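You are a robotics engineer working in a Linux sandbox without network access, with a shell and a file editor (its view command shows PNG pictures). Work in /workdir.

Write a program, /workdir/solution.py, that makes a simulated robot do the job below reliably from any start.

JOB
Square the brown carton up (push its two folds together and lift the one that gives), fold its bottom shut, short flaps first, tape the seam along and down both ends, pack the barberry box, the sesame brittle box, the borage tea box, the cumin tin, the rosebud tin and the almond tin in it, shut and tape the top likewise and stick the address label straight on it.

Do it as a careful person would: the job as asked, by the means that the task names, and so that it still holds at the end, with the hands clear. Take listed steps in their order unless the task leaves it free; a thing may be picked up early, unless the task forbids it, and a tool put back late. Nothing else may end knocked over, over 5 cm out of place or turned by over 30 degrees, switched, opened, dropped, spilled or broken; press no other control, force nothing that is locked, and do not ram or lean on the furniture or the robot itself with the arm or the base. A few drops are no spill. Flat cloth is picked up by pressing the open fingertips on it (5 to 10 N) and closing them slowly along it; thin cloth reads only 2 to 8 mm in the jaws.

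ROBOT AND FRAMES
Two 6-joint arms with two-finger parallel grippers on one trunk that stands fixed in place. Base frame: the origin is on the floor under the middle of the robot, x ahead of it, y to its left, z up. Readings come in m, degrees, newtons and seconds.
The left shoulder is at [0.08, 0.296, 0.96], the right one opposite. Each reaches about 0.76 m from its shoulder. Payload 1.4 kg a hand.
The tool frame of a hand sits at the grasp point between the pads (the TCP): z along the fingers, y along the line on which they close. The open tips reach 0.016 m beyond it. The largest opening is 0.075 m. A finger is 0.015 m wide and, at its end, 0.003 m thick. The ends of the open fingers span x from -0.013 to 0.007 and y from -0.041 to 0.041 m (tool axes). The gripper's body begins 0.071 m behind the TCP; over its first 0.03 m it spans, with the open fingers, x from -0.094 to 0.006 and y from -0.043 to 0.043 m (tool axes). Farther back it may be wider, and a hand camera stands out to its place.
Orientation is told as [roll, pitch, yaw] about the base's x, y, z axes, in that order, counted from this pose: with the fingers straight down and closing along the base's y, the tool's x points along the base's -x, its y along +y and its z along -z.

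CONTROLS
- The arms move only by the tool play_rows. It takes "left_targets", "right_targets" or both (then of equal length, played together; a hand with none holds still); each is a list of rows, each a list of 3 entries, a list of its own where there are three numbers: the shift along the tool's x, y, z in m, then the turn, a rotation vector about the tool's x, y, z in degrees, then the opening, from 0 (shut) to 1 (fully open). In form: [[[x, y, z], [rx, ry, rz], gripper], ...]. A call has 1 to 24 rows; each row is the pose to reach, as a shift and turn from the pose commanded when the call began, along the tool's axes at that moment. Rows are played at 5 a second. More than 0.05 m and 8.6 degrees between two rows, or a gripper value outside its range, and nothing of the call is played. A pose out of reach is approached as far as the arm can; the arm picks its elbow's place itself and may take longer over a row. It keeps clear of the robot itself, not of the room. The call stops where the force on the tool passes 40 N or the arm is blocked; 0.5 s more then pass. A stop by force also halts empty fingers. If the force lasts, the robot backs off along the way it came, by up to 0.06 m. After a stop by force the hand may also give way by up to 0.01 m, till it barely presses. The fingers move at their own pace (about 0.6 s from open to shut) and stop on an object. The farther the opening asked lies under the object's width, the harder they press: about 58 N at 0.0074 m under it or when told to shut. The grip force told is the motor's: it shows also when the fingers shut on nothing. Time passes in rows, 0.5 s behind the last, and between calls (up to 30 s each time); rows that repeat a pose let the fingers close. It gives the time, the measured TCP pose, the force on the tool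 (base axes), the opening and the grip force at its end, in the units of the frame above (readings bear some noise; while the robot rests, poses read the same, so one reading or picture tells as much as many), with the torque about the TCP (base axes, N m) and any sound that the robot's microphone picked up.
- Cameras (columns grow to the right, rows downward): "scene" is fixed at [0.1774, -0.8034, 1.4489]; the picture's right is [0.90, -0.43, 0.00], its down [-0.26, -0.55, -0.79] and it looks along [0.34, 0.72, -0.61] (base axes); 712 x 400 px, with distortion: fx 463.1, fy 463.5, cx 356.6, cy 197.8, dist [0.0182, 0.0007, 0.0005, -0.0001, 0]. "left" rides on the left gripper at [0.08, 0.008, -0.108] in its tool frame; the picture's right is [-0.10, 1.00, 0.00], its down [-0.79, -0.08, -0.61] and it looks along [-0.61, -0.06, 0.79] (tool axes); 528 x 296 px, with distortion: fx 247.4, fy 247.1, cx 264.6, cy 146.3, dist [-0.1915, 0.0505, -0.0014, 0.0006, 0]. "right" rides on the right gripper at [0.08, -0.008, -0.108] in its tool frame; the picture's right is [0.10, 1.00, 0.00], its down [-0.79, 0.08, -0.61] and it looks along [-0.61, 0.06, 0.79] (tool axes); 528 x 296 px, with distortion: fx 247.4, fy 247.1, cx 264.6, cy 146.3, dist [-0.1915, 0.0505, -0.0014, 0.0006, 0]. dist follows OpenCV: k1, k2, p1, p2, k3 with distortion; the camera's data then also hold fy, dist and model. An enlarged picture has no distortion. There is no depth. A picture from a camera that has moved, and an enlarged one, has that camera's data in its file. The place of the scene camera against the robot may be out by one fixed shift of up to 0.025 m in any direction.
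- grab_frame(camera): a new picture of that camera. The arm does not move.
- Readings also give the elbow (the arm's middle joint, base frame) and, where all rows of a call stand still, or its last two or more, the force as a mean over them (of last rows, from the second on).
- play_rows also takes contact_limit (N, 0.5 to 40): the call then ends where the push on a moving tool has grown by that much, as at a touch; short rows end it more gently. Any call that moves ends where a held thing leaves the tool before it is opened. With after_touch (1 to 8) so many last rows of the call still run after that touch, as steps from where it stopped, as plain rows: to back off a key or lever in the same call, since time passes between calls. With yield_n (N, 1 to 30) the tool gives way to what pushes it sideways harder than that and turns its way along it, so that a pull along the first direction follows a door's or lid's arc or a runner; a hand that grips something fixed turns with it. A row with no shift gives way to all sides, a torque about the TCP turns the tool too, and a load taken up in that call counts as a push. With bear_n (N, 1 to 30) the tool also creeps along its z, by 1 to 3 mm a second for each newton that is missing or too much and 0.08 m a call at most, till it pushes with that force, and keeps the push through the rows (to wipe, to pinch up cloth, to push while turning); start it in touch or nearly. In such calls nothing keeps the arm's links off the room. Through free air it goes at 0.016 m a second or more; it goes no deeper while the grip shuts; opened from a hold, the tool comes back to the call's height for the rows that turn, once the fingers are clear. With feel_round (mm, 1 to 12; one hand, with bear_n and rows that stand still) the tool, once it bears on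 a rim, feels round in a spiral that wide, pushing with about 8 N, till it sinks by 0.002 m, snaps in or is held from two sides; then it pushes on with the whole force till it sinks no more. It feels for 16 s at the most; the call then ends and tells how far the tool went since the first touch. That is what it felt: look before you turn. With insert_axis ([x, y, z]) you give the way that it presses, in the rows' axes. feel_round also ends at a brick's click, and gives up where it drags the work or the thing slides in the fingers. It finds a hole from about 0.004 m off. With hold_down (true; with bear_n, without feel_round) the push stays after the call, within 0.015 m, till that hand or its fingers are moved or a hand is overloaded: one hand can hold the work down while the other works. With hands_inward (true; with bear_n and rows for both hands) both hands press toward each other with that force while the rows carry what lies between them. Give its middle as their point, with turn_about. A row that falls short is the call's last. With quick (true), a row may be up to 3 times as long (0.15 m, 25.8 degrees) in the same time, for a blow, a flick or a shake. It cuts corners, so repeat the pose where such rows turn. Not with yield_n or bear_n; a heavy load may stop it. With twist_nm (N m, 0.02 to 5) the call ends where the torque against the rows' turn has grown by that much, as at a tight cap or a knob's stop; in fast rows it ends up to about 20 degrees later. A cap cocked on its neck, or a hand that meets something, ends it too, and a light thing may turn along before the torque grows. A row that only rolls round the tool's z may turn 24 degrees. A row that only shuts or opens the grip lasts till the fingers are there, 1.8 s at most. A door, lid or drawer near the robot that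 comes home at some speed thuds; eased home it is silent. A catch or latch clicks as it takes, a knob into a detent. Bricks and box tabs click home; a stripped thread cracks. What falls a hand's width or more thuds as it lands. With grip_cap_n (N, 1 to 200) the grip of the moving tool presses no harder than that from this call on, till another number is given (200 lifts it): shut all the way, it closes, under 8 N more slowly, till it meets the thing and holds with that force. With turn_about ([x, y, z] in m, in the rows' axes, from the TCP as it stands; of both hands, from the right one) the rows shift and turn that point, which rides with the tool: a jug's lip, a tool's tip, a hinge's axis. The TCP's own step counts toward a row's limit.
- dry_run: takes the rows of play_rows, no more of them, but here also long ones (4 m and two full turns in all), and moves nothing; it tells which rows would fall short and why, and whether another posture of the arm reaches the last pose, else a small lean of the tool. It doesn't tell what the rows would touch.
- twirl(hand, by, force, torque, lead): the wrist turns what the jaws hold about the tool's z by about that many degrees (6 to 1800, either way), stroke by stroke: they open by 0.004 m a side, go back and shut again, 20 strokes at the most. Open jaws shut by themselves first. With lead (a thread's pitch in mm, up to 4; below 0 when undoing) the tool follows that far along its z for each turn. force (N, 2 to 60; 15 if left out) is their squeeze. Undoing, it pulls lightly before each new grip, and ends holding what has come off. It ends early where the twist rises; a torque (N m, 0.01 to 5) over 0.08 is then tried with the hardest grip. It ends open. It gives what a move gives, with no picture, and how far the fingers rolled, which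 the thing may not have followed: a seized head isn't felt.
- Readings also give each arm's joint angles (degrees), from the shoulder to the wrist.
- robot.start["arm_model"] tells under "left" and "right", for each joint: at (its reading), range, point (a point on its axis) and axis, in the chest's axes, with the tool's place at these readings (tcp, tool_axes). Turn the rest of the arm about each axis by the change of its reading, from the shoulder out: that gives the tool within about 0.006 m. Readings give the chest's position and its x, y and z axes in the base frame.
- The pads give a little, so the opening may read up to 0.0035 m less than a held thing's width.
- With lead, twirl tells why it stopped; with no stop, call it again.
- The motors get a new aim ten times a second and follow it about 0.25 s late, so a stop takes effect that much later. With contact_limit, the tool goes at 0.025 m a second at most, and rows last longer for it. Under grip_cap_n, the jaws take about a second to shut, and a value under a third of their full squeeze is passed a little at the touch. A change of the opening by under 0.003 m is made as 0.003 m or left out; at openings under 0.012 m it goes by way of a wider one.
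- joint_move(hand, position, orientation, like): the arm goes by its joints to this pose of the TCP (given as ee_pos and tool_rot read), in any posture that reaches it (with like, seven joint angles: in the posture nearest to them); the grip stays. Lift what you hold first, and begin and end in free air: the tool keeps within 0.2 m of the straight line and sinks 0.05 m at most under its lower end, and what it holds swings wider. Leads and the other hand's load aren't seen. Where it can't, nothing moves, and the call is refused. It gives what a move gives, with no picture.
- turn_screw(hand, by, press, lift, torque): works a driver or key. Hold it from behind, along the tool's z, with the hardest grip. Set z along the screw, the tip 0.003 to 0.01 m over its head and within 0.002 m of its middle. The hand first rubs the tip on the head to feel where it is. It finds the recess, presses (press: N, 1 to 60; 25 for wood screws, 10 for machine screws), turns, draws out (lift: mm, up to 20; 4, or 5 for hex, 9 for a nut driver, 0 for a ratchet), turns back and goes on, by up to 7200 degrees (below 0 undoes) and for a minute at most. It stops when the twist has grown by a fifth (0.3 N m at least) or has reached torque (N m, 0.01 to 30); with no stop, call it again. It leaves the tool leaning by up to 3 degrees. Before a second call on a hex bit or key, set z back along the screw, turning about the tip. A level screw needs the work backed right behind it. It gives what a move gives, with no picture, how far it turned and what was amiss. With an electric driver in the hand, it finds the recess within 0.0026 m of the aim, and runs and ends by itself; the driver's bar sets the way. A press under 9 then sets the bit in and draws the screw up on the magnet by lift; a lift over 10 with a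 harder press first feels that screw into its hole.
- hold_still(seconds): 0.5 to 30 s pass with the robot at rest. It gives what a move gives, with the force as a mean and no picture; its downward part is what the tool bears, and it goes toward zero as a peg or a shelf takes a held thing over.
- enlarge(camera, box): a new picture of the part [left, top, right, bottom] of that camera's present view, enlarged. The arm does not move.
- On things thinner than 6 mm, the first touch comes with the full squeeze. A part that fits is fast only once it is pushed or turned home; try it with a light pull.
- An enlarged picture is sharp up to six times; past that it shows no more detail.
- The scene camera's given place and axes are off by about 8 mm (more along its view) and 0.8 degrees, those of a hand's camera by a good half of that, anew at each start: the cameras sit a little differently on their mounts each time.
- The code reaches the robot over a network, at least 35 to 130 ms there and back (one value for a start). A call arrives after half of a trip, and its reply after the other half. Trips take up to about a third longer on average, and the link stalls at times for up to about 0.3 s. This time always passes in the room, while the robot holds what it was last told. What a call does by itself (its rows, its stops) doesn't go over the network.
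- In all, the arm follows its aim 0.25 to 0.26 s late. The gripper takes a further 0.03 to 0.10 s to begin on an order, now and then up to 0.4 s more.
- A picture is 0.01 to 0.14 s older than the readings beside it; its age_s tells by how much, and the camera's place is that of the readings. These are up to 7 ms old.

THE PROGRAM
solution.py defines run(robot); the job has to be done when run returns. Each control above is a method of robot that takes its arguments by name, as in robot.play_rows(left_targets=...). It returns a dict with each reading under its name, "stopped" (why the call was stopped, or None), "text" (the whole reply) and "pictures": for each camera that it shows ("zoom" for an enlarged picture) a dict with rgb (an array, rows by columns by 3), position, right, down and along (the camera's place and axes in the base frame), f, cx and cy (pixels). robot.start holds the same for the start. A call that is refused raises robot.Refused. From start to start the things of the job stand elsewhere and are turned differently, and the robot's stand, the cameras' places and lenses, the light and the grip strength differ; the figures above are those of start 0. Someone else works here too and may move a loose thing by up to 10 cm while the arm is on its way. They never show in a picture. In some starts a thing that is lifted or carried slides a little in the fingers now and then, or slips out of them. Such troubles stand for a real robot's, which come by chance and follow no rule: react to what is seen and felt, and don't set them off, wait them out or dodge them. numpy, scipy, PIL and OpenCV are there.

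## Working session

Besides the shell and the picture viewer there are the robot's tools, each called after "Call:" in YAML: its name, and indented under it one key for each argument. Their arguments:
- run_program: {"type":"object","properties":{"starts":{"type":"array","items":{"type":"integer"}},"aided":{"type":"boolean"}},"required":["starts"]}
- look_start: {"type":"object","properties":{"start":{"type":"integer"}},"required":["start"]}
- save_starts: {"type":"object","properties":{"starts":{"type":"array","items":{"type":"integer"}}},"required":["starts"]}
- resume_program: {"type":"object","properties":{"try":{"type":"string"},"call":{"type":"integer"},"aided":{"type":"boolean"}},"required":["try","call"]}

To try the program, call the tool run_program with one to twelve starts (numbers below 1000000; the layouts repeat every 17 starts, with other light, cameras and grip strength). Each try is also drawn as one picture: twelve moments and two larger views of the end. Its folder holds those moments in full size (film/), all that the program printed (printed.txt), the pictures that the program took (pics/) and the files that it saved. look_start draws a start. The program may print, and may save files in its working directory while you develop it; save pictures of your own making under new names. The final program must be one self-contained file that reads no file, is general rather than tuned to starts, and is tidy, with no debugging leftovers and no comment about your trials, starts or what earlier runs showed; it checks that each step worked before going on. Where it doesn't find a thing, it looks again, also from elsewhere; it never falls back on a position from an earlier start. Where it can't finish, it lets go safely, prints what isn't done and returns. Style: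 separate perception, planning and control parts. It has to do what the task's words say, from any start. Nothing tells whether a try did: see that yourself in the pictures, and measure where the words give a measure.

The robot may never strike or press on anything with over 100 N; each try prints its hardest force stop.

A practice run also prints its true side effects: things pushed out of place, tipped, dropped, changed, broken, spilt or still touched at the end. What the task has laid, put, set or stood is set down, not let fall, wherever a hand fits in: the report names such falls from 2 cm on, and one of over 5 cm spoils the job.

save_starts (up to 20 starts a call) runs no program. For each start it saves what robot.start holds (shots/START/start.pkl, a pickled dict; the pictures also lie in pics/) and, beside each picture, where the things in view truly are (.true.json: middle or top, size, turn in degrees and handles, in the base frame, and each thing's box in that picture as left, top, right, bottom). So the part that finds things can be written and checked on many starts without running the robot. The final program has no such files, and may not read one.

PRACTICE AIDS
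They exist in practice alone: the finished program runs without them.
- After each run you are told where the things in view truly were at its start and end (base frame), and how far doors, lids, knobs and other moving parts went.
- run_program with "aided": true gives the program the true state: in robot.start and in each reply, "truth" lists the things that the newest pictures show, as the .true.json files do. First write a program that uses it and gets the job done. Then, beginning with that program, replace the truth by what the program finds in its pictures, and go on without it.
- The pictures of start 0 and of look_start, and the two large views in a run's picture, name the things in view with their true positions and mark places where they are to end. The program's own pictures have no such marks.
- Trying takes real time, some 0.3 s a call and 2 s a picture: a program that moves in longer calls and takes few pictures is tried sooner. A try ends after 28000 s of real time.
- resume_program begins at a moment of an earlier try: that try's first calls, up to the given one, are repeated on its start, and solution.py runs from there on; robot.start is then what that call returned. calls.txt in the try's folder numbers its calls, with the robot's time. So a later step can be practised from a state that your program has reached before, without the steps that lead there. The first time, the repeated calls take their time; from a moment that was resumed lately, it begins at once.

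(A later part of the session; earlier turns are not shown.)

Call:
run_program:
  starts: [100,101,104,111,113,110,116,106,114,115,108,112]
  aided: true

```text
start 100: the program ran to its end; ended at 1929 s after 1013 calls; force stops 0; side effects: pc gun is still touched; picture: runs/093_start100/film.png
truly, at the start (base frame, m): brown carton middle [0.47, 0.058, 0.742], turned -90.0 degrees; barberry box middle [0.267, 0.325, 0.758], turned -83.0 degrees; brown carton inside top [0.425, 0.058, 0.818], turned -90.0 degrees; sesame brittle box middle [0.442, 0.457, 0.755], turned 81.0 degrees; borage tea box middle [0.618, 0.25, 0.76], turned 4.0 degrees; cumin tin middle [0.485, 0.266, 0.759], turned 5.0 degrees; rosebud tin middle [0.328, 0.53, 0.76], turned 65.0 degrees; almond tin middle [0.352, 0.276, 0.76], turned -155.0 degrees; address label middle [0.483, -0.478, 0.815], turned -63.0 degrees; brown carton back bottom flap middle [0.38, -0.092, 0.751], turned to 0.0 degrees (shut 90.0, open 0.0); brown carton front bottom flap middle [0.381, 0.058, 0.742], turned to 0.0 degrees (shut 90.0, open 0.0); brown carton left bottom flap middle [0.385, 0.093, 0.748], turned to 0.0 degrees (shut 90.0, open 0.0); brown carton back wall middle [0.469, -0.092, 0.751], turned to 178.0 degrees (shut 90.0, open 0.0); brown carton left wall middle [0.47, 0.093, 0.748], turned to 2.0 degrees (shut 90.0, open 0.0); brown carton left top flap middle [0.555, 0.092, 0.748], turned to 0.0 degrees (shut 90.0, open 0.0); brown carton back top flap middle [0.558, -0.093, 0.751], turned to 0.0 degrees (shut 90.0, open 0.0)
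truly, at the end (base frame, m): brown carton middle [0.498, -0.009, 0.792], turned -154.0 degrees; address label middle [0.483, -0.478, 0.815], turned -63.0 degrees; red tape gun middle [0.114, -0.632, 1.047], turned -85.0 degrees
truly, parts that move: brown carton back bottom flap turns from 90 (shut) to 0 (open) degrees: 0 at the start, -9.4 to 90.3 on the way, 90 at the end; brown carton front bottom flap turns from 90 (shut) to 0 (open) degrees: 0 at the start, -2 to 90.3 on the way, 90 at the end; brown carton left bottom flap turns from 90 (shut) to 0 (open) degrees: 0 at the start, -0.1 to 149.2 on the way, 89.7 at the end; brown carton back wall turns from 90 (shut) to 0 (open) degrees: 178 at the start, 69.3 to 178 on the way, 90.3 at the end; brown carton left wall turns from 90 (shut) to 0 (open) degrees: 2 at the start, 2 to 110.7 on the way, 89.7 at the end; brown carton left top flap turns from 90 (shut) to 0 (open) degrees: 0 at the start, -1.4 to 132.2 on the way, 90 at the end; brown carton back top flap turns from 90 (shut) to 0 (open) degrees: 0 at the start, -4 to 90.3 on the way, 90.3 at the end; brown carton front top flap turns from 90 (shut) to 0 (open) degrees: 0 at the start, -7.3 to 90.3 on the way, 90.2 at the end
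Trying to put the tape gun back: a hand has met something on its way.
Trying to put the tape gun back: the tape gun is not to be seen.
Trying to put the tape gun back: the tape gun is not to be seen.
Trying to put the tape gun back: the tape gun is not to be seen.

start 101: the program ran to its end; ended at 1501 s after 801 calls; force stops 0; side effects: none; picture: runs/093_start101/film.png
truly, at the start (base frame, m): brown carton middle [0.48, -0.032, 0.742], turned -74.0 degrees; barberry box middle [0.711, 0.262, 0.758], turned -138.0 degrees; brown carton inside top [0.437, -0.044, 0.818], turned -74.0 degrees; sesame brittle box middle [0.488, 0.17, 0.755], turned 72.0 degrees; borage tea box middle [0.681, 0.102, 0.76], turned 79.0 degrees; cumin tin middle [0.512, 0.373, 0.759], turned -65.0 degrees; rosebud tin middle [0.588, 0.143, 0.76], turned -101.0 degrees; almond tin middle [0.476, 0.287, 0.76], turned -58.0 degrees; address label middle [0.453, -0.553, 0.815], turned -85.0 degrees; brown carton front bottom flap middle [0.394, -0.057, 0.742], turned to 0.0 degrees (shut 90.0, open 0.0); brown carton left bottom flap middle [0.388, -0.022, 0.748], turned to 0.0 degrees (shut 90.0, open 0.0); brown carton back bottom flap middle [0.435, -0.201, 0.751], turned to 0.0 degrees (shut 90.0, open 0.0); brown carton left wall middle [0.47, 0.002, 0.748], turned to 2.0 degrees (shut 90.0, open 0.0); brown carton right bottom flap middle [0.449, -0.233, 0.744], turned to -0.0 degrees (shut 90.0, open 0.0); brown carton back wall middle [0.521, -0.176, 0.751], turned to 178.0 degrees (shut 90.0, open 0.0); brown carton left top flap middle [0.552, 0.025, 0.748], turned to 0.0 degrees (shut 90.0, open 0.0)
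truly, at the end (base frame, m): brown carton middle [0.363, 0.122, 0.792], turned 57.0 degrees; barberry box middle [0.563, 0.258, 0.758], turned 89.0 degrees; borage tea box middle [0.401, 0.473, 0.76], turned -64.0 degrees; cumin tin middle [0.512, 0.373, 0.759], turned -65.0 degrees; rosebud tin middle [0.401, 0.349, 0.76], turned 4.0 degrees; almond tin middle [0.43, 0.154, 0.767], turned 13.0 degrees; address label middle [0.453, -0.553, 0.815], turned -85.0 degrees; brown carton front top flap middle [0.364, 0.122, 0.881], turned to 0.6 degrees (shut 90.0, open 0.0); red tape gun middle [0.373, -0.43, 0.769], turned 41.0 degrees; brown carton right top flap middle [0.49, 0.176, 0.877], turned to 1.1 degrees (shut 90.0, open 0.0)
truly, parts that move: brown carton front bottom flap turns from 90 (shut) to 0 (open) degrees: 0 at the start, -2 to 90.3 on the way, 90.1 at the end; brown carton left bottom flap turns from 90 (shut) to 0 (open) degrees: 0 at the start, -0.6 to 147.1 on the way, 89.8 at the end; brown carton back bottom flap turns from 90 (shut) to 0 (open) degrees: 0 at the start, -8.2 to 90.3 on the way, 90.1 at the end; brown carton left wall turns from 90 (shut) to 0 (open) degrees: 2 at the start, 2 to 111.9 on the way, 87.5 at the end; brown carton right bottom flap turns from 90 (shut) to 0 (open) degrees: -0 at the start, -0.7 to 142.6 on the way, 89.8 at the end; brown carton back wall turns from 90 (shut) to 0 (open) degrees: 178 at the start, 68.1 to 178 on the way, 92.5 at the end; brown carton left top flap turns from 90 (shut) to 0 (open) degrees: 0 at the start, -1.4 to 2.6 on the way, -1.3 at the end; brown carton front top flap turns from 90 (shut) to 0 (open) degrees: 0 at the start, 0 to 3.8 on the way, 0.6 at the end
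Trying to pack the barberry box: a move ended early (stopped in row 5 (left hand): the held thing left the tool; the commanded pose is now the measured one).
Trying to pack the barberry box: the left hand cannot reach where it is needed.
Trying to pack the barberry box: a move ended early (stopped in row 5 (left hand): the held thing left the tool; the commanded pose is now the measured one).
Trying to pack the barberry box: the barberry box is not in the fingers.

start 104: the program ran to its end; ended at 1917 s after 1063 calls; force stops 0; side effects: none; picture: runs/093_start104/film.png
truly, at the start (base frame, m): brown carton middle [0.473, 0.071, 0.742], turned -88.0 degrees; barberry box middle [0.369, 0.34, 0.758], turned 169.0 degrees; brown carton inside top [0.428, 0.07, 0.818], turned -88.0 degrees; sesame brittle box middle [0.437, 0.236, 0.755], turned -179.0 degrees; borage tea box middle [0.654, 0.427, 0.76], turned -49.0 degrees; cumin tin middle [0.5, 0.365, 0.759], turned -20.0 degrees; rosebud tin middle [0.396, 0.436, 0.76], turned 31.0 degrees; almond tin middle [0.639, 0.215, 0.76], turned -8.0 degrees; address label middle [0.517, -0.475, 0.815], turned -52.0 degrees; brown carton back bottom flap middle [0.389, -0.082, 0.751], turned to 0.0 degrees (shut 90.0, open 0.0); brown carton right bottom flap middle [0.394, -0.116, 0.744], turned to -0.0 degrees (shut 90.0, open 0.0); brown carton left bottom flap middle [0.386, 0.104, 0.748], turned to 0.0 degrees (shut 90.0, open 0.0); brown carton front bottom flap middle [0.384, 0.068, 0.742], turned to 0.0 degrees (shut 90.0, open 0.0); brown carton back wall middle [0.478, -0.078, 0.751], turned to 178.0 degrees (shut 90.0, open 0.0); brown carton left wall middle [0.471, 0.107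, 0.748], turned to 2.0 degrees (shut 90.0, open 0.0); brown carton left top flap middle [0.556, 0.109, 0.748], turned to 0.0 degrees (shut 90.0, open 0.0)
truly, at the end (base frame, m): brown carton middle [0.494, -0.006, 0.792], turned -154.0 degrees; address label middle [0.455, 0.076, 0.845], turned -66.0 degrees
truly, parts that move: brown carton back bottom flap turns from 90 (shut) to 0 (open) degrees: 0 at the start, -6 to 90.3 on the way, 90 at the end; brown carton right bottom flap turns from 90 (shut) to 0 (open) degrees: -0 at the start, -0.9 to 151.1 on the way, 89.8 at the end; brown carton left bottom flap turns from 90 (shut) to 0 (open) degrees: 0 at the start, 0 to 146.8 on the way, 89.7 at the end; brown carton front bottom flap turns from 90 (shut) to 0 (open) degrees: 0 at the start, -2.3 to 90.3 on the way, 90 at the end; brown carton back wall turns from 90 (shut) to 0 (open) degrees: 178 at the start, 69 to 178 on the way, 90.2 at the end; brown carton left wall turns from 90 (shut) to 0 (open) degrees: 2 at the start, 2 to 111 on the way, 89.8 at the end; brown carton left top flap turns from 90 (shut) to 0 (open) degrees: 0 at the start, -1.4 to 132.2 on the way, 90 at the end; brown carton front top flap turns from 90 (shut) to 0 (open) degrees: 0 at the start, -0.3 to 90.3 on the way, 90.2 at the end
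Trying to pack the rosebud tin: a move ended early (stopped in row 5 (left hand): the held thing left the tool; the commanded pose is now the measured one).
Trying to shut and tape the top: a move ended early (stopped in row 24 (right hand): the arm was blocked; the commanded pose is now the measured one).

start 111: the program ran to its end; ended at 1795 s after 945 calls; force stops 0; side effects: none; picture: runs/093_start111/film.png
truly, at the start (base frame, m): brown carton middle [0.447, -0.001, 0.742], turned -76.0 degrees; barberry box middle [0.518, 0.204, 0.758], turned 36.0 degrees; brown carton inside top [0.404, -0.013, 0.818], turned -76.0 degrees; sesame brittle box middle [0.535, 0.331, 0.755], turned -161.0 degrees; borage tea box middle [0.623, 0.444, 0.76], turned -174.0 degrees; cumin tin middle [0.385, 0.299, 0.759], turned -78.0 degrees; rosebud tin middle [0.456, 0.5, 0.76], turned 125.0 degrees; almond tin middle [0.705, 0.146, 0.76], turned 176.0 degrees; address label middle [0.502, -0.52, 0.815], turned -61.0 degrees; brown carton front bottom flap middle [0.361, -0.024, 0.742], turned to 0.0 degrees (shut 90.0, open 0.0); brown carton left bottom flap middle [0.356, 0.011, 0.748], turned to 0.0 degrees (shut 90.0, open 0.0); brown carton back bottom flap middle [0.398, -0.169, 0.751], turned to 0.0 degrees (shut 90.0, open 0.0); brown carton left wall middle [0.438, 0.033, 0.748], turned to 2.0 degrees (shut 90.0, open 0.0); brown carton right bottom flap middle [0.411, -0.202, 0.744], turned to -0.0 degrees (shut 90.0, open 0.0); brown carton back wall middle [0.484, -0.147, 0.751], turned to 178.0 degrees (shut 90.0, open 0.0); brown carton right wall middle [0.493, -0.181, 0.744], turned to 2.0 degrees (shut 90.0, open 0.0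)
truly, at the end (base frame, m): brown carton middle [0.487, -0.014, 0.792], turned -155.0 degrees; address label middle [0.45, 0.074, 0.845], turned -67.0 degrees
truly, parts that move: brown carton front bottom flap turns from 90 (shut) to 0 (open) degrees: 0 at the start, -0.8 to 90.3 on the way, 90 at the end; brown carton left bottom flap turns from 90 (shut) to 0 (open) degrees: 0 at the start, 0 to 147.8 on the way, 89.7 at the end; brown carton back bottom flap turns from 90 (shut) to 0 (open) degrees: 0 at the start, -9.4 to 90.3 on the way, 90 at the end; brown carton left wall turns from 90 (shut) to 0 (open) degrees: 2 at the start, 2 to 111.9 on the way, 89.8 at the end; brown carton right bottom flap turns from 90 (shut) to 0 (open) degrees: -0 at the start, -0.8 to 147.2 on the way, 89.7 at the end; brown carton back wall turns from 90 (shut) to 0 (open) degrees: 178 at the start, 68.1 to 178 on the way, 90.2 at the end; brown carton right wall turns from 90 (shut) to 0 (open) degrees: 2 at the start, 2 to 111.9 on the way, 89.8 at the end; brown carton left top flap turns from 90 (shut) to 0 (open) degrees: 0 at the start, -1.4 to 132.3 on the way, 90 at the end

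start 113: the program ran to its end; ended at 1973 s after 1063 calls; force stops 0; side effects: none; picture: runs/093_start113/film.png
truly, at the start (base frame, m): brown carton middle [0.456, 0.185, 0.742], turned -84.0 degrees; barberry box middle [0.309, 0.391, 0.758], turned -179.0 degrees; brown carton inside top [0.412, 0.18, 0.818], turned -84.0 degrees; sesame brittle box middle [0.475, 0.408, 0.755], turned -99.0 degrees; borage tea box middle [0.567, 0.38, 0.76], turned -93.0 degrees; cumin tin middle [0.302, 0.481, 0.759], turned -152.0 degrees; rosebud tin middle [0.447, 0.532, 0.76], turned -18.0 degrees; almond tin middle [0.326, 0.591, 0.76], turned -43.0 degrees; address label middle [0.395, -0.358, 0.815], turned -90.0 degrees; brown carton back bottom flap middle [0.384, 0.026, 0.751], turned to 0.0 degrees (shut 90.0, open 0.0); brown carton front bottom flap middle [0.368, 0.175, 0.742], turned to 0.0 degrees (shut 90.0, open 0.0); brown carton back wall middle [0.472, 0.036, 0.751], turned to 178.0 degrees (shut 90.0, open 0.0); brown carton left bottom flap middle [0.368, 0.21, 0.748], turned to 0.0 degrees (shut 90.0, open 0.0); brown carton left wall middle [0.452, 0.22, 0.748], turned to 2.0 degrees (shut 90.0, open 0.0); red tape gun middle [0.445, -0.158, 0.769], turned -6.0 degrees; brown carton back top flap middle [0.561, 0.045, 0.751], turned to 0.0 degrees (shut 90.0, open 0.0)
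truly, at the end (base frame, m): brown carton middle [0.492, -0.01, 0.792], turned -155.0 degrees; address label middle [0.446, 0.083, 0.845], turned -65.0 degrees
truly, parts that move: brown carton back bottom flap turns from 90 (shut) to 0 (open) degrees: 0 at the start, -8.1 to 90.3 on the way, 90 at the end; brown carton front bottom flap turns from 90 (shut) to 0 (open) degrees: 0 at the start, -1.5 to 90.3 on the way, 90 at the end; brown carton back wall turns from 90 (shut) to 0 (open) degrees: 178 at the start, 66.5 to 178 on the way, 90.2 at the end; brown carton left bottom flap turns from 90 (shut) to 0 (open) degrees: 0 at the start, -0.7 to 146.7 on the way, 89.7 at the end; brown carton left wall turns from 90 (shut) to 0 (open) degrees: 2 at the start, 2 to 113.5 on the way, 89.8 at the end; brown carton back top flap turns from 90 (shut) to 0 (open) degrees: 0 at the start, -3.7 to 90.3 on the way, 90.3 at the end; brown carton left top flap turns from 90 (shut) to 0 (open) degrees: 0 at the start, -1.5 to 132.2 on the way, 90 at the end; brown carton front top flap turns from 90 (shut) to 0 (open) degrees: 0 at the start, -4.3 to 90.3 on the way, 90.2 at the end
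Trying to shut and tape the top: a move ended early (stopped in row 8 (left hand): the arm was blocked; the commanded pose is now the measured one).

start 110: the program ran to its end; ended at 2074 s after 1140 calls; force stops 0; side effects: none; picture: runs/093_start110/film.png
truly, at the start (base frame, m): brown carton middle [0.505, 0.125, 0.742], turned -90.0 degrees; barberry box middle [0.636, 0.499, 0.758], turned 174.0 degrees; brown carton inside top [0.46, 0.125, 0.818], turned -90.0 degrees; sesame brittle box middle [0.562, 0.327, 0.755], turned 147.0 degrees; borage tea box middle [0.673, 0.249, 0.76], turned -111.0 degrees; cumin tin middle [0.375, 0.496, 0.759], turned -49.0 degrees; rosebud tin middle [0.394, 0.415, 0.76], turned -14.0 degrees; almond tin middle [0.702, 0.408, 0.76], turned -156.0 degrees; address label middle [0.56, -0.39, 0.815], turned -90.0 degrees; brown carton back bottom flap middle [0.416, -0.025, 0.751], turned to 0.0 degrees (shut 90.0, open 0.0); brown carton front bottom flap middle [0.416, 0.125, 0.742], turned to 0.0 degrees (shut 90.0, open 0.0); brown carton left bottom flap middle [0.42, 0.16, 0.748], turned to 0.0 degrees (shut 90.0, open 0.0); brown carton back wall middle [0.505, -0.025, 0.751], turned to 178.0 degrees (shut 90.0, open 0.0); brown carton right wall middle [0.505, -0.06, 0.744], turned to 2.0 degrees (shut 90.0, open 0.0); brown carton left wall middle [0.505, 0.16, 0.748], turned to 2.0 degrees (shut 90.0, open 0.0); brown carton back top flap middle [0.594, -0.025, 0.751], turned to 0.0 degrees (shut 90.0, open 0.0)
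truly, at the end (base frame, m): brown carton middle [0.491, -0.005, 0.792], turned -152.0 degrees; address label middle [0.444, 0.084, 0.845], turned -63.0 degrees
truly, parts that move: brown carton back bottom flap turns from 90 (shut) to 0 (open) degrees: 0 at the start, -7.6 to 90.3 on the way, 90 at the end; brown carton front bottom flap turns from 90 (shut) to 0 (open) degrees: 0 at the start, -1.5 to 90.3 on the way, 90 at the end; brown carton left bottom flap turns from 90 (shut) to 0 (open) degrees: 0 at the start, -0.2 to 145.2 on the way, 89.7 at the end; brown carton back wall turns from 90 (shut) to 0 (open) degrees: 178 at the start, 68.5 to 178 on the way, 90.6 at the end; brown carton right wall turns from 90 (shut) to 0 (open) degrees: 2 at the start, 2 to 111.5 on the way, 89.4 at the end; brown carton left wall turns from 90 (shut) to 0 (open) degrees: 2 at the start, 2 to 111.5 on the way, 89.4 at the end; brown carton back top flap turns from 90 (shut) to 0 (open) degrees: 0 at the start, -3.8 to 90.3 on the way, 90.3 at the end; brown carton left top flap turns from 90 (shut) to 0 (open) degrees: 0 at the start, -1.4 to 132.3 on the way, 90 at the end
Trying to pack the rosebud tin: a move ended early (stopped in row 5 (left hand): the held thing left the tool; the commanded pose is now the measured one).
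Trying to shut and tape the top: a move ended early (stopped in row 7 (right hand): the held thing left the tool; the commanded pose is now the measured one).

start 116: the program ran to its end; ended at 1793 s after 968 calls; force stops 0; side effects: none; picture: runs/093_start116/film.png
truly, at the start (base frame, m): brown carton middle [0.405, -0.025, 0.742], turned -90.0 degrees; barberry box middle [0.292, 0.157, 0.758], turned 9.0 degrees; brown carton inside top [0.36, -0.025, 0.818], turned -90.0 degrees; sesame brittle box middle [0.461, 0.211, 0.755], turned 144.0 degrees; borage tea box middle [0.593, -0.113, 0.76], turned 27.0 degrees; cumin tin middle [0.298, 0.381, 0.759], turned -84.0 degrees; rosebud tin middle [0.259, 0.279, 0.76], turned 131.0 degrees; almond tin middle [0.62, 0.273, 0.76], turned -130.0 degrees; address label middle [0.46, -0.54, 0.815], turned -90.0 degrees; brown carton back bottom flap middle [0.316, -0.175, 0.751], turned to 0.0 degrees (shut 90.0, open 0.0); brown carton back wall middle [0.405, -0.175, 0.751], turned to 178.0 degrees (shut 90.0, open 0.0); brown carton front bottom flap middle [0.316, -0.025, 0.742], turned to 0.0 degrees (shut 90.0, open 0.0); brown carton right bottom flap middle [0.32, -0.21, 0.744], turned to -0.0 degrees (shut 90.0, open 0.0); brown carton left bottom flap middle [0.32, 0.01, 0.748], turned to 0.0 degrees (shut 90.0, open 0.0); brown carton right wall middle [0.405, -0.21, 0.744], turned to 2.0 degrees (shut 90.0, open 0.0); brown carton left wall middle [0.405, 0.01, 0.748], turned to 2.0 degrees (shut 90.0, open 0.0)
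truly, at the end (base frame, m): brown carton middle [0.483, -0.003, 0.792], turned -153.0 degrees; address label middle [0.434, 0.089, 0.845], turned -63.0 degrees
truly, parts that move: brown carton back bottom flap turns from 90 (shut) to 0 (open) degrees: 0 at the start, -10 to 90.3 on the way, 90 at the end; brown carton back wall turns from 90 (shut) to 0 (open) degrees: 178 at the start, 65.4 to 178 on the way, 90.3 at the end; brown carton front bottom flap turns from 90 (shut) to 0 (open) degrees: 0 at the start, -1.5 to 90.3 on the way, 90 at the end; brown carton right bottom flap turns from 90 (shut) to 0 (open) degrees: -0 at the start, -0.3 to 146.4 on the way, 89.7 at the end; brown carton left bottom flap turns from 90 (shut) to 0 (open) degrees: 0 at the start, 0 to 145 on the way, 89.7 at the end; brown carton right wall turns from 90 (shut) to 0 (open) degrees: 2 at the start, 2 to 114.6 on the way, 89.7 at the end; brown carton left wall turns from 90 (shut) to 0 (open) degrees: 2 at the start, 2 to 114.6 on the way, 89.7 at the end; brown carton left top flap turns from 90 (shut) to 0 (open) degrees: 0 at the start, -1.4 to 132.3 on the way, 90 at the end

start 106: the program ran to its end; ended at 1843 s after 971 calls; force stops 0; side effects: none; picture: runs/093_start106/film.png
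truly, at the start (base frame, m): brown carton middle [0.376, 0.088, 0.742], turned -84.0 degrees; barberry box middle [0.3, 0.323, 0.758], turned -156.0 degrees; brown carton inside top [0.331, 0.084, 0.818], turned -84.0 degrees; sesame brittle box middle [0.568, 0.303, 0.755], turned 111.0 degrees; borage tea box middle [0.444, 0.316, 0.76], turned -10.0 degrees; cumin tin middle [0.292, 0.475, 0.759], turned -97.0 degrees; rosebud tin middle [0.445, 0.412, 0.76], turned 98.0 degrees; almond tin middle [0.435, 0.549, 0.76], turned 152.0 degrees; address label middle [0.455, -0.415, 0.815], turned -97.0 degrees; brown carton back bottom flap middle [0.302, -0.07, 0.751], turned to 0.0 degrees (shut 90.0, open 0.0); brown carton front bottom flap middle [0.287, 0.079, 0.742], turned to 0.0 degrees (shut 90.0, open 0.0); brown carton left bottom flap middle [0.288, 0.115, 0.748], turned to 0.0 degrees (shut 90.0, open 0.0); brown carton back wall middle [0.39, -0.061, 0.751], turned to 178.0 degrees (shut 90.0, open 0.0); brown carton left wall middle [0.372, 0.123, 0.748], turned to 2.0 degrees (shut 90.0, open 0.0); brown carton back top flap middle [0.479, -0.053, 0.751], turned to 0.0 degrees (shut 90.0, open 0.0); brown carton front top flap middle [0.464, 0.097, 0.742], turned to 0.0 degrees (shut 90.0, open 0.0)
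truly, at the end (base frame, m): brown carton middle [0.487, -0.011, 0.792], turned -154.0 degrees; address label middle [0.444, 0.085, 0.845], turned -64.0 degrees
truly, parts that move: brown carton back bottom flap turns from 90 (shut) to 0 (open) degrees: 0 at the start, -8.7 to 90.3 on the way, 90 at the end; brown carton front bottom flap turns from 90 (shut) to 0 (open) degrees: 0 at the start, -1.5 to 90.3 on the way, 90 at the end; brown carton left bottom flap turns from 90 (shut) to 0 (open) degrees: 0 at the start, -0.3 to 150.6 on the way, 89.7 at the end; brown carton back wall turns from 90 (shut) to 0 (open) degrees: 178 at the start, 71.1 to 178 on the way, 90.2 at the end; brown carton left wall turns from 90 (shut) to 0 (open) degrees: 2 at the start, 2 to 108.9 on the way, 89.8 at the end; brown carton back top flap turns from 90 (shut) to 0 (open) degrees: 0 at the start, -3.9 to 90.3 on the way, 90.3 at the end; brown carton front top flap turns from 90 (shut) to 0 (open) degrees: 0 at the start, -2 to 90.3 on the way, 90.1 at the end; brown carton left top flap turns from 90 (shut) to 0 (open) degrees: 0 at the start, -1.4 to 132.2 on the way, 89.9 at the end

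start 114: the program ran to its end; ended at 1364 s after 736 calls; force stops 0; side effects: pc barberry on the floor; picture: runs/093_start114/film.png
truly, at the start (base frame, m): brown carton middle [0.505, 0.125, 0.742], turned -90.0 degrees; barberry box middle [0.381, 0.286, 0.758], turned -171.0 degrees; brown carton inside top [0.46, 0.125, 0.818], turned -90.0 degrees; sesame brittle box middle [0.723, 0.37, 0.755], turned 120.0 degrees; borage tea box middle [0.692, 0.161, 0.76], turned -44.0 degrees; cumin tin middle [0.59, 0.45, 0.759], turned 136.0 degrees; rosebud tin middle [0.519, 0.317, 0.76], turned 61.0 degrees; almond tin middle [0.685, 0.52, 0.76], turned 73.0 degrees; address label middle [0.56, -0.39, 0.815], turned -90.0 degrees; brown carton back bottom flap middle [0.416, -0.025, 0.751], turned to 0.0 degrees (shut 90.0, open 0.0); brown carton front bottom flap middle [0.416, 0.125, 0.742], turned to 0.0 degrees (shut 90.0, open 0.0); brown carton back wall middle [0.505, -0.025, 0.751], turned to 178.0 degrees (shut 90.0, open 0.0); brown carton left bottom flap middle [0.42, 0.16, 0.748], turned to 0.0 degrees (shut 90.0, open 0.0); brown carton left wall middle [0.505, 0.16, 0.748], turned to 2.0 degrees (shut 90.0, open 0.0); red tape gun middle [0.518, -0.236, 0.769], turned 2.0 degrees; brown carton back top flap middle [0.594, -0.025, 0.751], turned to 0.0 degrees (shut 90.0, open 0.0)
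truly, at the end (base frame, m): brown carton middle [0.358, 0.122, 0.792], turned 58.0 degrees; borage tea box middle [0.413, 0.427, 0.76], turned -71.0 degrees; cumin tin middle [0.59, 0.45, 0.759], turned 136.0 degrees; rosebud tin middle [0.389, 0.551, 0.76], turned -168.0 degrees; almond tin middle [0.422, 0.151, 0.767], turned -159.0 degrees; address label middle [0.56, -0.39, 0.815], turned -90.0 degrees; brown carton front top flap middle [0.358, 0.122, 0.881], turned to 0.3 degrees (shut 90.0, open 0.0); brown carton right top flap middle [0.484, 0.178, 0.877], turned to 1.1 degrees (shut 90.0, open 0.0)
truly, parts that move: brown carton back bottom flap turns from 90 (shut) to 0 (open) degrees: 0 at the start, -8 to 90.3 on the way, 90.2 at the end; brown carton front bottom flap turns from 90 (shut) to 0 (open) degrees: 0 at the start, -2.1 to 90.3 on the way, 90.2 at the end; brown carton back wall turns from 90 (shut) to 0 (open) degrees: 178 at the start, 70.9 to 178 on the way, 92.6 at the end; brown carton left bottom flap turns from 90 (shut) to 0 (open) degrees: 0 at the start, -0.3 to 147.6 on the way, 89.9 at the end; brown carton left wall turns from 90 (shut) to 0 (open) degrees: 2 at the start, 2 to 109.1 on the way, 87.4 at the end; brown carton back top flap turns from 90 (shut) to 0 (open) degrees: 0 at the start, -0.6 to 0.5 on the way, -0.5 at the end; brown carton left top flap turns from 90 (shut) to 0 (open) degrees: 0 at the start, -1.4 to 1.5 on the way, -1.3 at the end; brown carton front top flap turns from 90 (shut) to 0 (open) degrees: 0 at the start, -0.3 to 1.8 on the way, 0.3 at the end
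Trying to pack the sesame brittle box: a move ended early (stopped in row 5 (left hand): the held thing left the tool; the commanded pose is now the measured one).
Trying to pack the barberry box: the barberry box is not to be seen.
Trying to pack the barberry box: the barberry box is not to be seen.
Trying to pack the barberry box: the barberry box is not to be seen.
Trying to pack the barberry box: the barberry box is not to be seen.

start 115: the program ran to its end; ended at 1903 s after 1035 calls; force stops 0; side effects: none; picture: runs/093_start115/film.png
truly, at the start (base frame, m): brown carton middle [0.398, 0.084, 0.742], turned -90.0 degrees; barberry box middle [0.627, 0.404, 0.758], turned -34.0 degrees; brown carton inside top [0.353, 0.084, 0.818], turned -90.0 degrees; sesame brittle box middle [0.387, 0.292, 0.755], turned 38.0 degrees; borage tea box middle [0.587, 0.266, 0.76], turned -62.0 degrees; cumin tin middle [0.424, 0.397, 0.759], turned -56.0 degrees; rosebud tin middle [0.282, 0.316, 0.76], turned 137.0 degrees; almond tin middle [0.305, 0.409, 0.76], turned -60.0 degrees; address label middle [0.558, -0.449, 0.815], turned -81.0 degrees; brown carton back bottom flap middle [0.308, -0.065, 0.751], turned to 0.0 degrees (shut 90.0, open 0.0); brown carton front bottom flap middle [0.309, 0.085, 0.742], turned to 0.0 degrees (shut 90.0, open 0.0); brown carton left bottom flap middle [0.313, 0.12, 0.748], turned to 0.0 degrees (shut 90.0, open 0.0); brown carton right bottom flap middle [0.311, -0.1, 0.744], turned to -0.0 degrees (shut 90.0, open 0.0); brown carton back wall middle [0.397, -0.066, 0.751], turned to 178.0 degrees (shut 90.0, open 0.0); brown carton left wall middle [0.398, 0.119, 0.748], turned to 2.0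 degrees (shut 90.0, open 0.0); brown carton right wall middle [0.396, -0.101, 0.744], turned to 2.0 degrees (shut 90.0, open 0.0)
truly, at the end (base frame, m): brown carton middle [0.477, -0.008, 0.792], turned -155.0 degrees; address label middle [0.434, 0.081, 0.845], turned -65.0 degrees
truly, parts that move: brown carton back bottom flap turns from 90 (shut) to 0 (open) degrees: 0 at the start, -8.6 to 90.3 on the way, 90 at the end; brown carton front bottom flap turns from 90 (shut) to 0 (open) degrees: 0 at the start, -0.8 to 90.3 on the way, 90 at the end; brown carton left bottom flap turns from 90 (shut) to 0 (open) degrees: 0 at the start, -0.4 to 149.7 on the way, 89.7 at the end; brown carton right bottom flap turns from 90 (shut) to 0 (open) degrees: -0 at the start, -0.9 to 147.2 on the way, 89.7 at the end; brown carton back wall turns from 90 (shut) to 0 (open) degrees: 178 at the start, 68.8 to 178 on the way, 90 at the end; brown carton left wall turns from 90 (shut) to 0 (open) degrees: 2 at the start, 2 to 111.2 on the way, 90 at the end; brown carton right wall turns from 90 (shut) to 0 (open) degrees: 2 at the start, 2 to 111.2 on the way, 90 at the end; brown carton left top flap turns from 90 (shut) to 0 (open) degrees: 0 at the start, -1.4 to 132.2 on the way, 90 at the end
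Trying to shut and tape the bottom: the tape does not stick.

start 108: the program ran to its end; ended at 1935 s after 1030 calls; force stops 0; side effects: none; picture: runs/093_start108/film.png
truly, at the start (base frame, m): brown carton middle [0.505, 0.075, 0.742], turned -90.0 degrees; barberry box middle [0.369, 0.366, 0.758], turned 66.0 degrees; brown carton inside top [0.46, 0.075, 0.818], turned -90.0 degrees; sesame brittle box middle [0.515, 0.295, 0.755], turned -95.0 degrees; borage tea box middle [0.499, 0.433, 0.76], turned 177.0 degrees; cumin tin middle [0.647, 0.305, 0.759], turned -107.0 degrees; rosebud tin middle [0.677, 0.17, 0.76], turned -102.0 degrees; almond tin middle [0.714, 0.412, 0.76], turned 141.0 degrees; address label middle [0.56, -0.44, 0.815], turned -90.0 degrees; brown carton back bottom flap middle [0.416, -0.075, 0.751], turned to 0.0 degrees (shut 90.0, open 0.0); brown carton right bottom flap middle [0.42, -0.11, 0.744], turned to -0.0 degrees (shut 90.0, open 0.0); brown carton front bottom flap middle [0.416, 0.075, 0.742], turned to 0.0 degrees (shut 90.0, open 0.0); brown carton left bottom flap middle [0.42, 0.11, 0.748], turned to 0.0 degrees (shut 90.0, open 0.0); brown carton back wall middle [0.505, -0.075, 0.751], turned to 178.0 degrees (shut 90.0, open 0.0); brown carton left wall middle [0.505, 0.11, 0.748], turned to 2.0 degrees (shut 90.0, open 0.0); brown carton back top flap middle [0.594, -0.075, 0.751], turned to 0.0 degrees (shut 90.0, open 0.0)
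truly, at the end (base frame, m): brown carton middle [0.494, -0.009, 0.792], turned -155.0 degrees; address label middle [0.45, 0.085, 0.845], turned -65.0 degrees
truly, parts that move: brown carton back bottom flap turns from 90 (shut) to 0 (open) degrees: 0 at the start, -11.6 to 90.3 on the way, 90 at the end; brown carton right bottom flap turns from 90 (shut) to 0 (open) degrees: -0 at the start, -0.6 to 144.3 on the way, 89.8 at the end; brown carton front bottom flap turns from 90 (shut) to 0 (open) degrees: 0 at the start, -1.7 to 90.3 on the way, 90 at the end; brown carton left bottom flap turns from 90 (shut) to 0 (open) degrees: 0 at the start, -0.2 to 146.5 on the way, 89.7 at the end; brown carton back wall turns from 90 (shut) to 0 (open) degrees: 178 at the start, 70.5 to 178 on the way, 90.2 at the end; brown carton left wall turns from 90 (shut) to 0 (open) degrees: 2 at the start, 2 to 109.5 on the way, 89.8 at the end; brown carton back top flap turns from 90 (shut) to 0 (open) degrees: 0 at the start, -4.4 to 90.3 on the way, 90.3 at the end; brown carton left top flap turns from 90 (shut) to 0 (open) degrees: 0 at the start, -1.4 to 132.3 on the way, 90 at the end

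start 112: the program ran to its end; ended at 1744 s after 945 calls; force stops 0; side effects: none; picture: runs/093_start112/film.png
truly, at the start (base frame, m): barberry box middle [0.369, 0.377, 0.758], turned 9.0 degrees; brown carton inside top [0.388, 0.128, 0.818], turned -123.0 degrees; sesame brittle box middle [0.523, 0.414, 0.755], turned 91.0 degrees; borage tea box middle [0.474, 0.597, 0.76], turned -83.0 degrees; cumin tin middle [0.525, 0.301, 0.759], turned 38.0 degrees; rosebud tin middle [0.445, 0.486, 0.76], turned 18.0 degrees; almond tin middle [0.265, 0.408, 0.76], turned 158.0 degrees; address label middle [0.574, -0.398, 0.815], turned -104.0 degrees; brown carton back bottom flap middle [0.269, 0.027, 0.751], turned to 0.0 degrees (shut 90.0, open 0.0); brown carton right bottom flap middle [0.253, -0.004, 0.744], turned to -0.0 degrees (shut 90.0, open 0.0); brown carton back wall middle [0.344, -0.021, 0.751], turned to 178.0 degrees (shut 90.0, open 0.0); brown carton right wall middle [0.324, -0.051, 0.744], turned to 2.0 degrees (shut 90.0, open 0.0); brown carton front bottom flap middle [0.351, 0.153, 0.742], turned to 0.0 degrees (shut 90.0, open 0.0); brown carton left bottom flap middle [0.374, 0.18, 0.748], turned to 0.0 degrees (shut 90.0, open 0.0); brown carton back top flap middle [0.418, -0.07, 0.751], turned to 0.0 degrees (shut 90.0, open 0.0); brown carton left wall middle [0.445, 0.133, 0.748], turned to 2.0 degrees (shut 90.0, open 0.0)
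truly, at the end (base frame, m): brown carton middle [0.494, -0.016, 0.792], turned -155.0 degrees; address label middle [0.452, 0.076, 0.845], turned -66.0 degrees
truly, parts that move: brown carton back bottom flap turns from 90 (shut) to 0 (open) degrees: 0 at the start, -8.7 to 90.3 on the way, 90 at the end; brown carton right bottom flap turns from 90 (shut) to 0 (open) degrees: -0 at the start, -0.4 to 144.8 on the way, 89.7 at the end; brown carton back wall turns from 90 (shut) to 0 (open) degrees: 178 at the start, 69.5 to 178 on the way, 90.3 at the end; brown carton right wall turns from 90 (shut) to 0 (open) degrees: 2 at the start, 2 to 110.5 on the way, 89.7 at the end; brown carton front bottom flap turns from 90 (shut) to 0 (open) degrees: 0 at the start, -1.6 to 90.3 on the way, 90 at the end; brown carton left bottom flap turns from 90 (shut) to 0 (open) degrees: 0 at the start, -0.1 to 148.7 on the way, 89.7 at the end; brown carton back top flap turns from 90 (shut) to 0 (open) degrees: 0 at the start, -4.1 to 90.3 on the way, 90.3 at the end; brown carton left wall turns from 90 (shut) to 0 (open) degrees: 2 at the start, 2 to 110.5 on the way, 89.7 at the end
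```

```bash
cd /workdir; for s in 101 114; do echo "--- $s"; awk '/== 7 /,0' runs/093_start$s/log.txt | cut -c1-200 | head -60; done; echo --- 100; awk '/== 14 /,0' runs/093_start100/log.txt | cut -c1-220 | head -30
```

```text
--- 101
[586] == 7 pack the almond tin t=1130
[589] SPOT True almo -3,1
[592] SPOT True almo -10,2
[593] down (-0.5 2.3 -4.1)
[594] SPOT True almo -10,3
[604] FIT (420 77) [-123.1   92.1    2.3   -1.2    2.     0.2] moved (0.4 0.5) n337 s0.91 err (-8.0 -0.6 0.5) 0.9d
[609] packed almond tin (-1.8 2.8 -2.9) 0.053
[612] inside almond tin 19
[613] done 7 C(430 80 748) y-124 t90 sh88 b:90,90,90,90 t:-1,1,1,0
[613] == 8 pack the barberry box t=1178
[613] lead ('left', 'back', 1, 30) 12
[634] FIT (424 76) [72.5 92.2  1.1  0.3  1.3  1.3] moved (3.9 -3.6) n521 s0.95 err (-8.3 -1.4 0.5) 0.5d
[634] lead ('left', 'front', 1, 15) 13
[652] FIT (421 82) [57.3 92.2  1.   0.7  0.8  1.5] moved (1.2 2.4) n473 s0.94 err (-8.1 -0.5 0.5) 0.3d
[654] SPOT False barb -9,2,0.3d
[656] SPOT True barb -8,3,0.9d
[658] SPOT True barb -8,3,0.4d
[659] down (-0.3 1.8 -1.5)
[660] SPOT True barb -10,4,3.1d
[664] STOP stopped in row 5 (left hand): the held thing left the tool; the commanded pose is now the measured one
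[667] FAIL Trouble('a move ended early (stopped in row 5 (left hand): the held thing left the tool; the commanded pose is now the measured one)') pack:2057>fetch:2044>pick:1909>move:1521>play:2943>pla
[670] state C(428 80 748) y57 t90 sh88 b:90,90,90,90 t:-1,1,1,1
[682] FIT (421 82) [57.3 92.6  1.2  0.2  0.8  1.4] moved (0.0 -0.2) n476 s0.93 err (-8.3 -1.1 0.5) 0.3d
[685] inside barberry box 0
[687] SPOT True barb -8,-1,-4.7d
[689] SPOT True barb -6,2,-0.6d
[689] FAIL Trouble('the left hand cannot reach where it is needed') pack:2057>fetch:2044>pick:1897>move:1512>order:1503
[692] state C(428 80 748) y57 t90 sh88 b:90,90,90,90 t:-1,1,1,1
[704] FIT (421 82) [57.4 92.6  1.   0.6  0.9  1. ] moved (0.1 -0.0) n467 s0.92 err (-8.4 -1.2 0.5) 0.4d
[707] inside barberry box 0
[710] SPOT True barb -4,-1,4.5d
[712] SPOT True barb -9,3,2.2d
[713] down (-0.3 0.8 -1.2)
[714] SPOT True barb -5,-2,-9.8d
[720] fetch barberry box left 0.912 [0.565 0.275] 0.054
[730] SPOT True barb -5,3,0.6d
[731] down (-0.8 -1.9 -5.3)
[732] SPOT True barb -7,3,0.2d
[738] STOP stopped in row 5 (left hand): the held thing left the tool; the commanded pose is now the measured one
[741] FAIL Trouble('a move ended early (stopped in row 5 (left hand): the held thing left the tool; the commanded pose is now the measured one)') pack:2065>pick:1909>move:1521>play:2943>play:1463>carr
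[744] state C(428 80 748) y57 t90 sh88 b:90,90,90,90 t:-1,1,1,1
[755] FIT (421 82) [57.3 92.5  1.2  0.2  1.1  0.9] moved (-0.2 -0.0) n459 s0.92 err (-8.4 -1.1 0.5) 0.3d
[758] inside barberry box 0
[760] SPOT True barb 3,3,1.8d
[762] SPOT True barb -4,2,-1.5d
[763] down (-0.3 -1.4 -6.0)
[764] SPOT True barb -7,2,0.5d
[768] fetch barberry box left 0.85 [0.565 0.275] 0.05
[778] SPOT True barb -2,3,0.7d
[779] down (-1.8 -3.9 -8.3)
[780] SPOT True barb -13,2,1.2d
[786] FAIL Trouble('the barberry box is not in the fingers') pack:2065>pick:1906>take_hold:1585>check_hold:1592
[789] state C(428 80 748) y57 t90 sh88 b:90,90,90,90 t:-1,1,1,1
[801] FIT (421 82) [57.3 92.6  1.1  0.4  1.   1.1] moved (0.2 0.0) n453 s0.94 err (-8.3 -1.2 0.5) 0.3d
[801] GAVE UP 8 pack the barberry box
--- 114
[554] == 7 pack the almond tin t=1059
[556] SPOT True almo 1,-7
[558] SPOT True almo -1,-5
[559] down (0.6 -0.2 -2.0)
[560] SPOT True almo -1,-8
[566] fetch almond tin left 1.0 [0.515 0.275] 0.054
[576] SPOT True almo -3,-4
[577] down (-0.6 -3.0 -3.3)
[578] SPOT True almo -4,-4
[589] FIT (419 81) [-123.1   92.6    2.    -0.2    2.1    0.7] moved (-0.5 -0.1) n280 s0.94 err (-4.4 -5.1 0.5) -0.1d
[592] packed almond tin (0.1 -0.1 -0.1) 0.053
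[595] inside almond tin 21
[596] done 7 C(426 88 748) y-123 t90 sh87 b:90,90,90,90 t:-1,1,1,0
[596] == 8 pack the barberry box t=1124
[596] lead ('left', 'back', 1, 30) 12
[614] FIT (425 81) [72.7 92.6  1.9  0.3  0.5  0.9] moved (5.3 0.9) n496 s0.94 err (-3.2 -4.3 0.5) -0.3d
[614] lead ('left', 'front', 1, 15) 13
[631] FIT (421 79) [57.5 92.6  1.9 -0.1  1.   0.8] moved (1.2 -0.6) n486 s0.97 err (-3.5 -4.1 0.5) -0.5d
[633] SPOT False barb 158,-28,-1.6d
[635] SPOT False barb 158,-28,-1.6d
[637] SPOT False barb 158,-28,-1.6d
[639] SPOT False barb 158,-28,-1.6d
[641] SPOT False barb 158,-28,-1.6d
[641] FAIL Trouble('the barberry box is not to be seen') pack:2055>seek:1815
[644] state C(423 81 748) y58 t90 sh87 b:90,90,90,90 t:-1,1,0,-0
[655] FIT (421 80) [57.6 92.3  1.8 -0.3  0.7  0.8] moved (0.2 0.6) n478 s0.97 err (-3.2 -3.3 0.5) -0.4d
[658] inside barberry box 0
[660] SPOT False barb 158,-28,-1.6d
[662] SPOT False barb 158,-28,-1.6d
[664] SPOT False barb 158,-28,-1.6d
[666] SPOT False barb 158,-28,-1.6d
[668] SPOT False barb 158,-28,-1.6d
[668] FAIL Trouble('the barberry box is not to be seen') pack:2055>seek:1815
[671] state C(423 81 748) y58 t90 sh87 b:90,90,90,90 t:-1,1,0,-0
[682] FIT (421 80) [57.6 92.4  1.7 -0.1  0.6  1. ] moved (0.1 -0.2) n480 s0.96 err (-3.2 -3.6 0.5) -0.4d
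[685] inside barberry box 0
[687] SPOT False barb 158,-28,-1.6d
[689] SPOT False barb 158,-28,-1.6d
[691] SPOT False barb 158,-28,-1.6d
[693] SPOT False barb 158,-28,-1.6d
[695] SPOT False barb 158,-28,-1.6d
[695] FAIL Trouble('the barberry box is not to be seen') pack:2055>seek:1815
[698] state C(423 81 748) y58 t90 sh87 b:90,90,90,90 t:-1,1,0,-0
[709] FIT (421 80) [57.6 92.2  1.6 -0.2  1.   0.7] moved (-0.1 -0.0) n471 s0.97 err (-3.1 -3.5 0.5) -0.4d
[712] inside barberry box 0
[714] SPOT False barb 158,-28,-1.6d
[716] SPOT False barb 158,-28,-1.6d
[718] SPOT False barb 158,-28,-1.6d
[720] SPOT False barb 158,-28,-1.6d
[722] SPOT False barb 158,-28,-1.6d
[722] FAIL Trouble('the barberry box is not to be seen') pack:2055>seek:1815
[725] state C(423 81 748) y58 t90 sh87 b:90,90,90,90 t:-1,1,0,-0
[736] FIT (421 80) [57.5 92.3  1.8 -0.2  0.7  0.8] moved (-0.0 0.2) n472 s0.96 err (-3.2 -3.3 0.5) -0.5d
[736] GAVE UP 8 pack the barberry box
--- 100
[884] == 14 put the tape gun back t=1660
[886] SPOT True tape -5,1,-0.0d
[888] SPOT True tape -5,1,0.1d
[890] SPOT True tape -6,-1,0.7d
[891] down (-0.7 0.1 -1.6)
[892] SPOT True tape -8,-3,0.5d
[902] arrive (-35 -1.0 -16)
[902] FAIL Trouble('a hand has met something on its way') put_back:2535>carry:2527>put:1917>arrive:1577
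[905] state C(464 60 748) y-154 t90 sh90 b:90,90,90,90 t:90,90,90,90
[909] arrive (-20 3.9 -12)
[923] FIT (455 60) [-153.2   89.8   82.3   81.4   70.3   66.2] moved (-0.1 0.1) n455 s0.82 err (-8.5 0.6 0.5) 0.8d
[923] FIT (456 61) [-153.3   89.9   90.    90.4   89.7   91.3] moved (0.4 0.2) n491 s0.84 err (-7.9 0.7 0.5) 0.7d
[925] SPOT False tape MISSING
[927] SPOT False tape MISSING
[929] SPOT False tape MISSING
[931] SPOT False tape MISSING
[933] SPOT False tape MISSING
[933] FAIL Trouble('the tape gun is not to be seen') put_back:2531>seek:1815
[936] state C(464 60 748) y-154 t90 sh90 b:90,90,90,90 t:90,90,90,90
[939] arrive (-15 2.2 -12)
[953] FIT (455 60) [-153.2   89.8   82.4   80.9   67.6   63.4] moved (-0.7 -0.1) n472 s0.84 err (-8.5 0.6 0.5) 0.8d
[953] FIT (455 61) [-153.2   89.9   90.    90.4   91.1   92.3] moved (-0.2 0.1) n492 s0.85 err (-7.9 0.9 0.5) 0.8d
[955] SPOT False tape MISSING
[957] SPOT False tape MISSING
[959] SPOT False tape MISSING
[961] SPOT False tape MISSING
[963] SPOT False tape MISSING
[963] FAIL Trouble('the tape gun is not to be seen') put_back:2531>seek:1815
[966] state C(464 60 748) y-154 t90 sh90 b:90,90,90,90 t:90,90,90,90
[969] arrive (-18 0.7 -12)
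```

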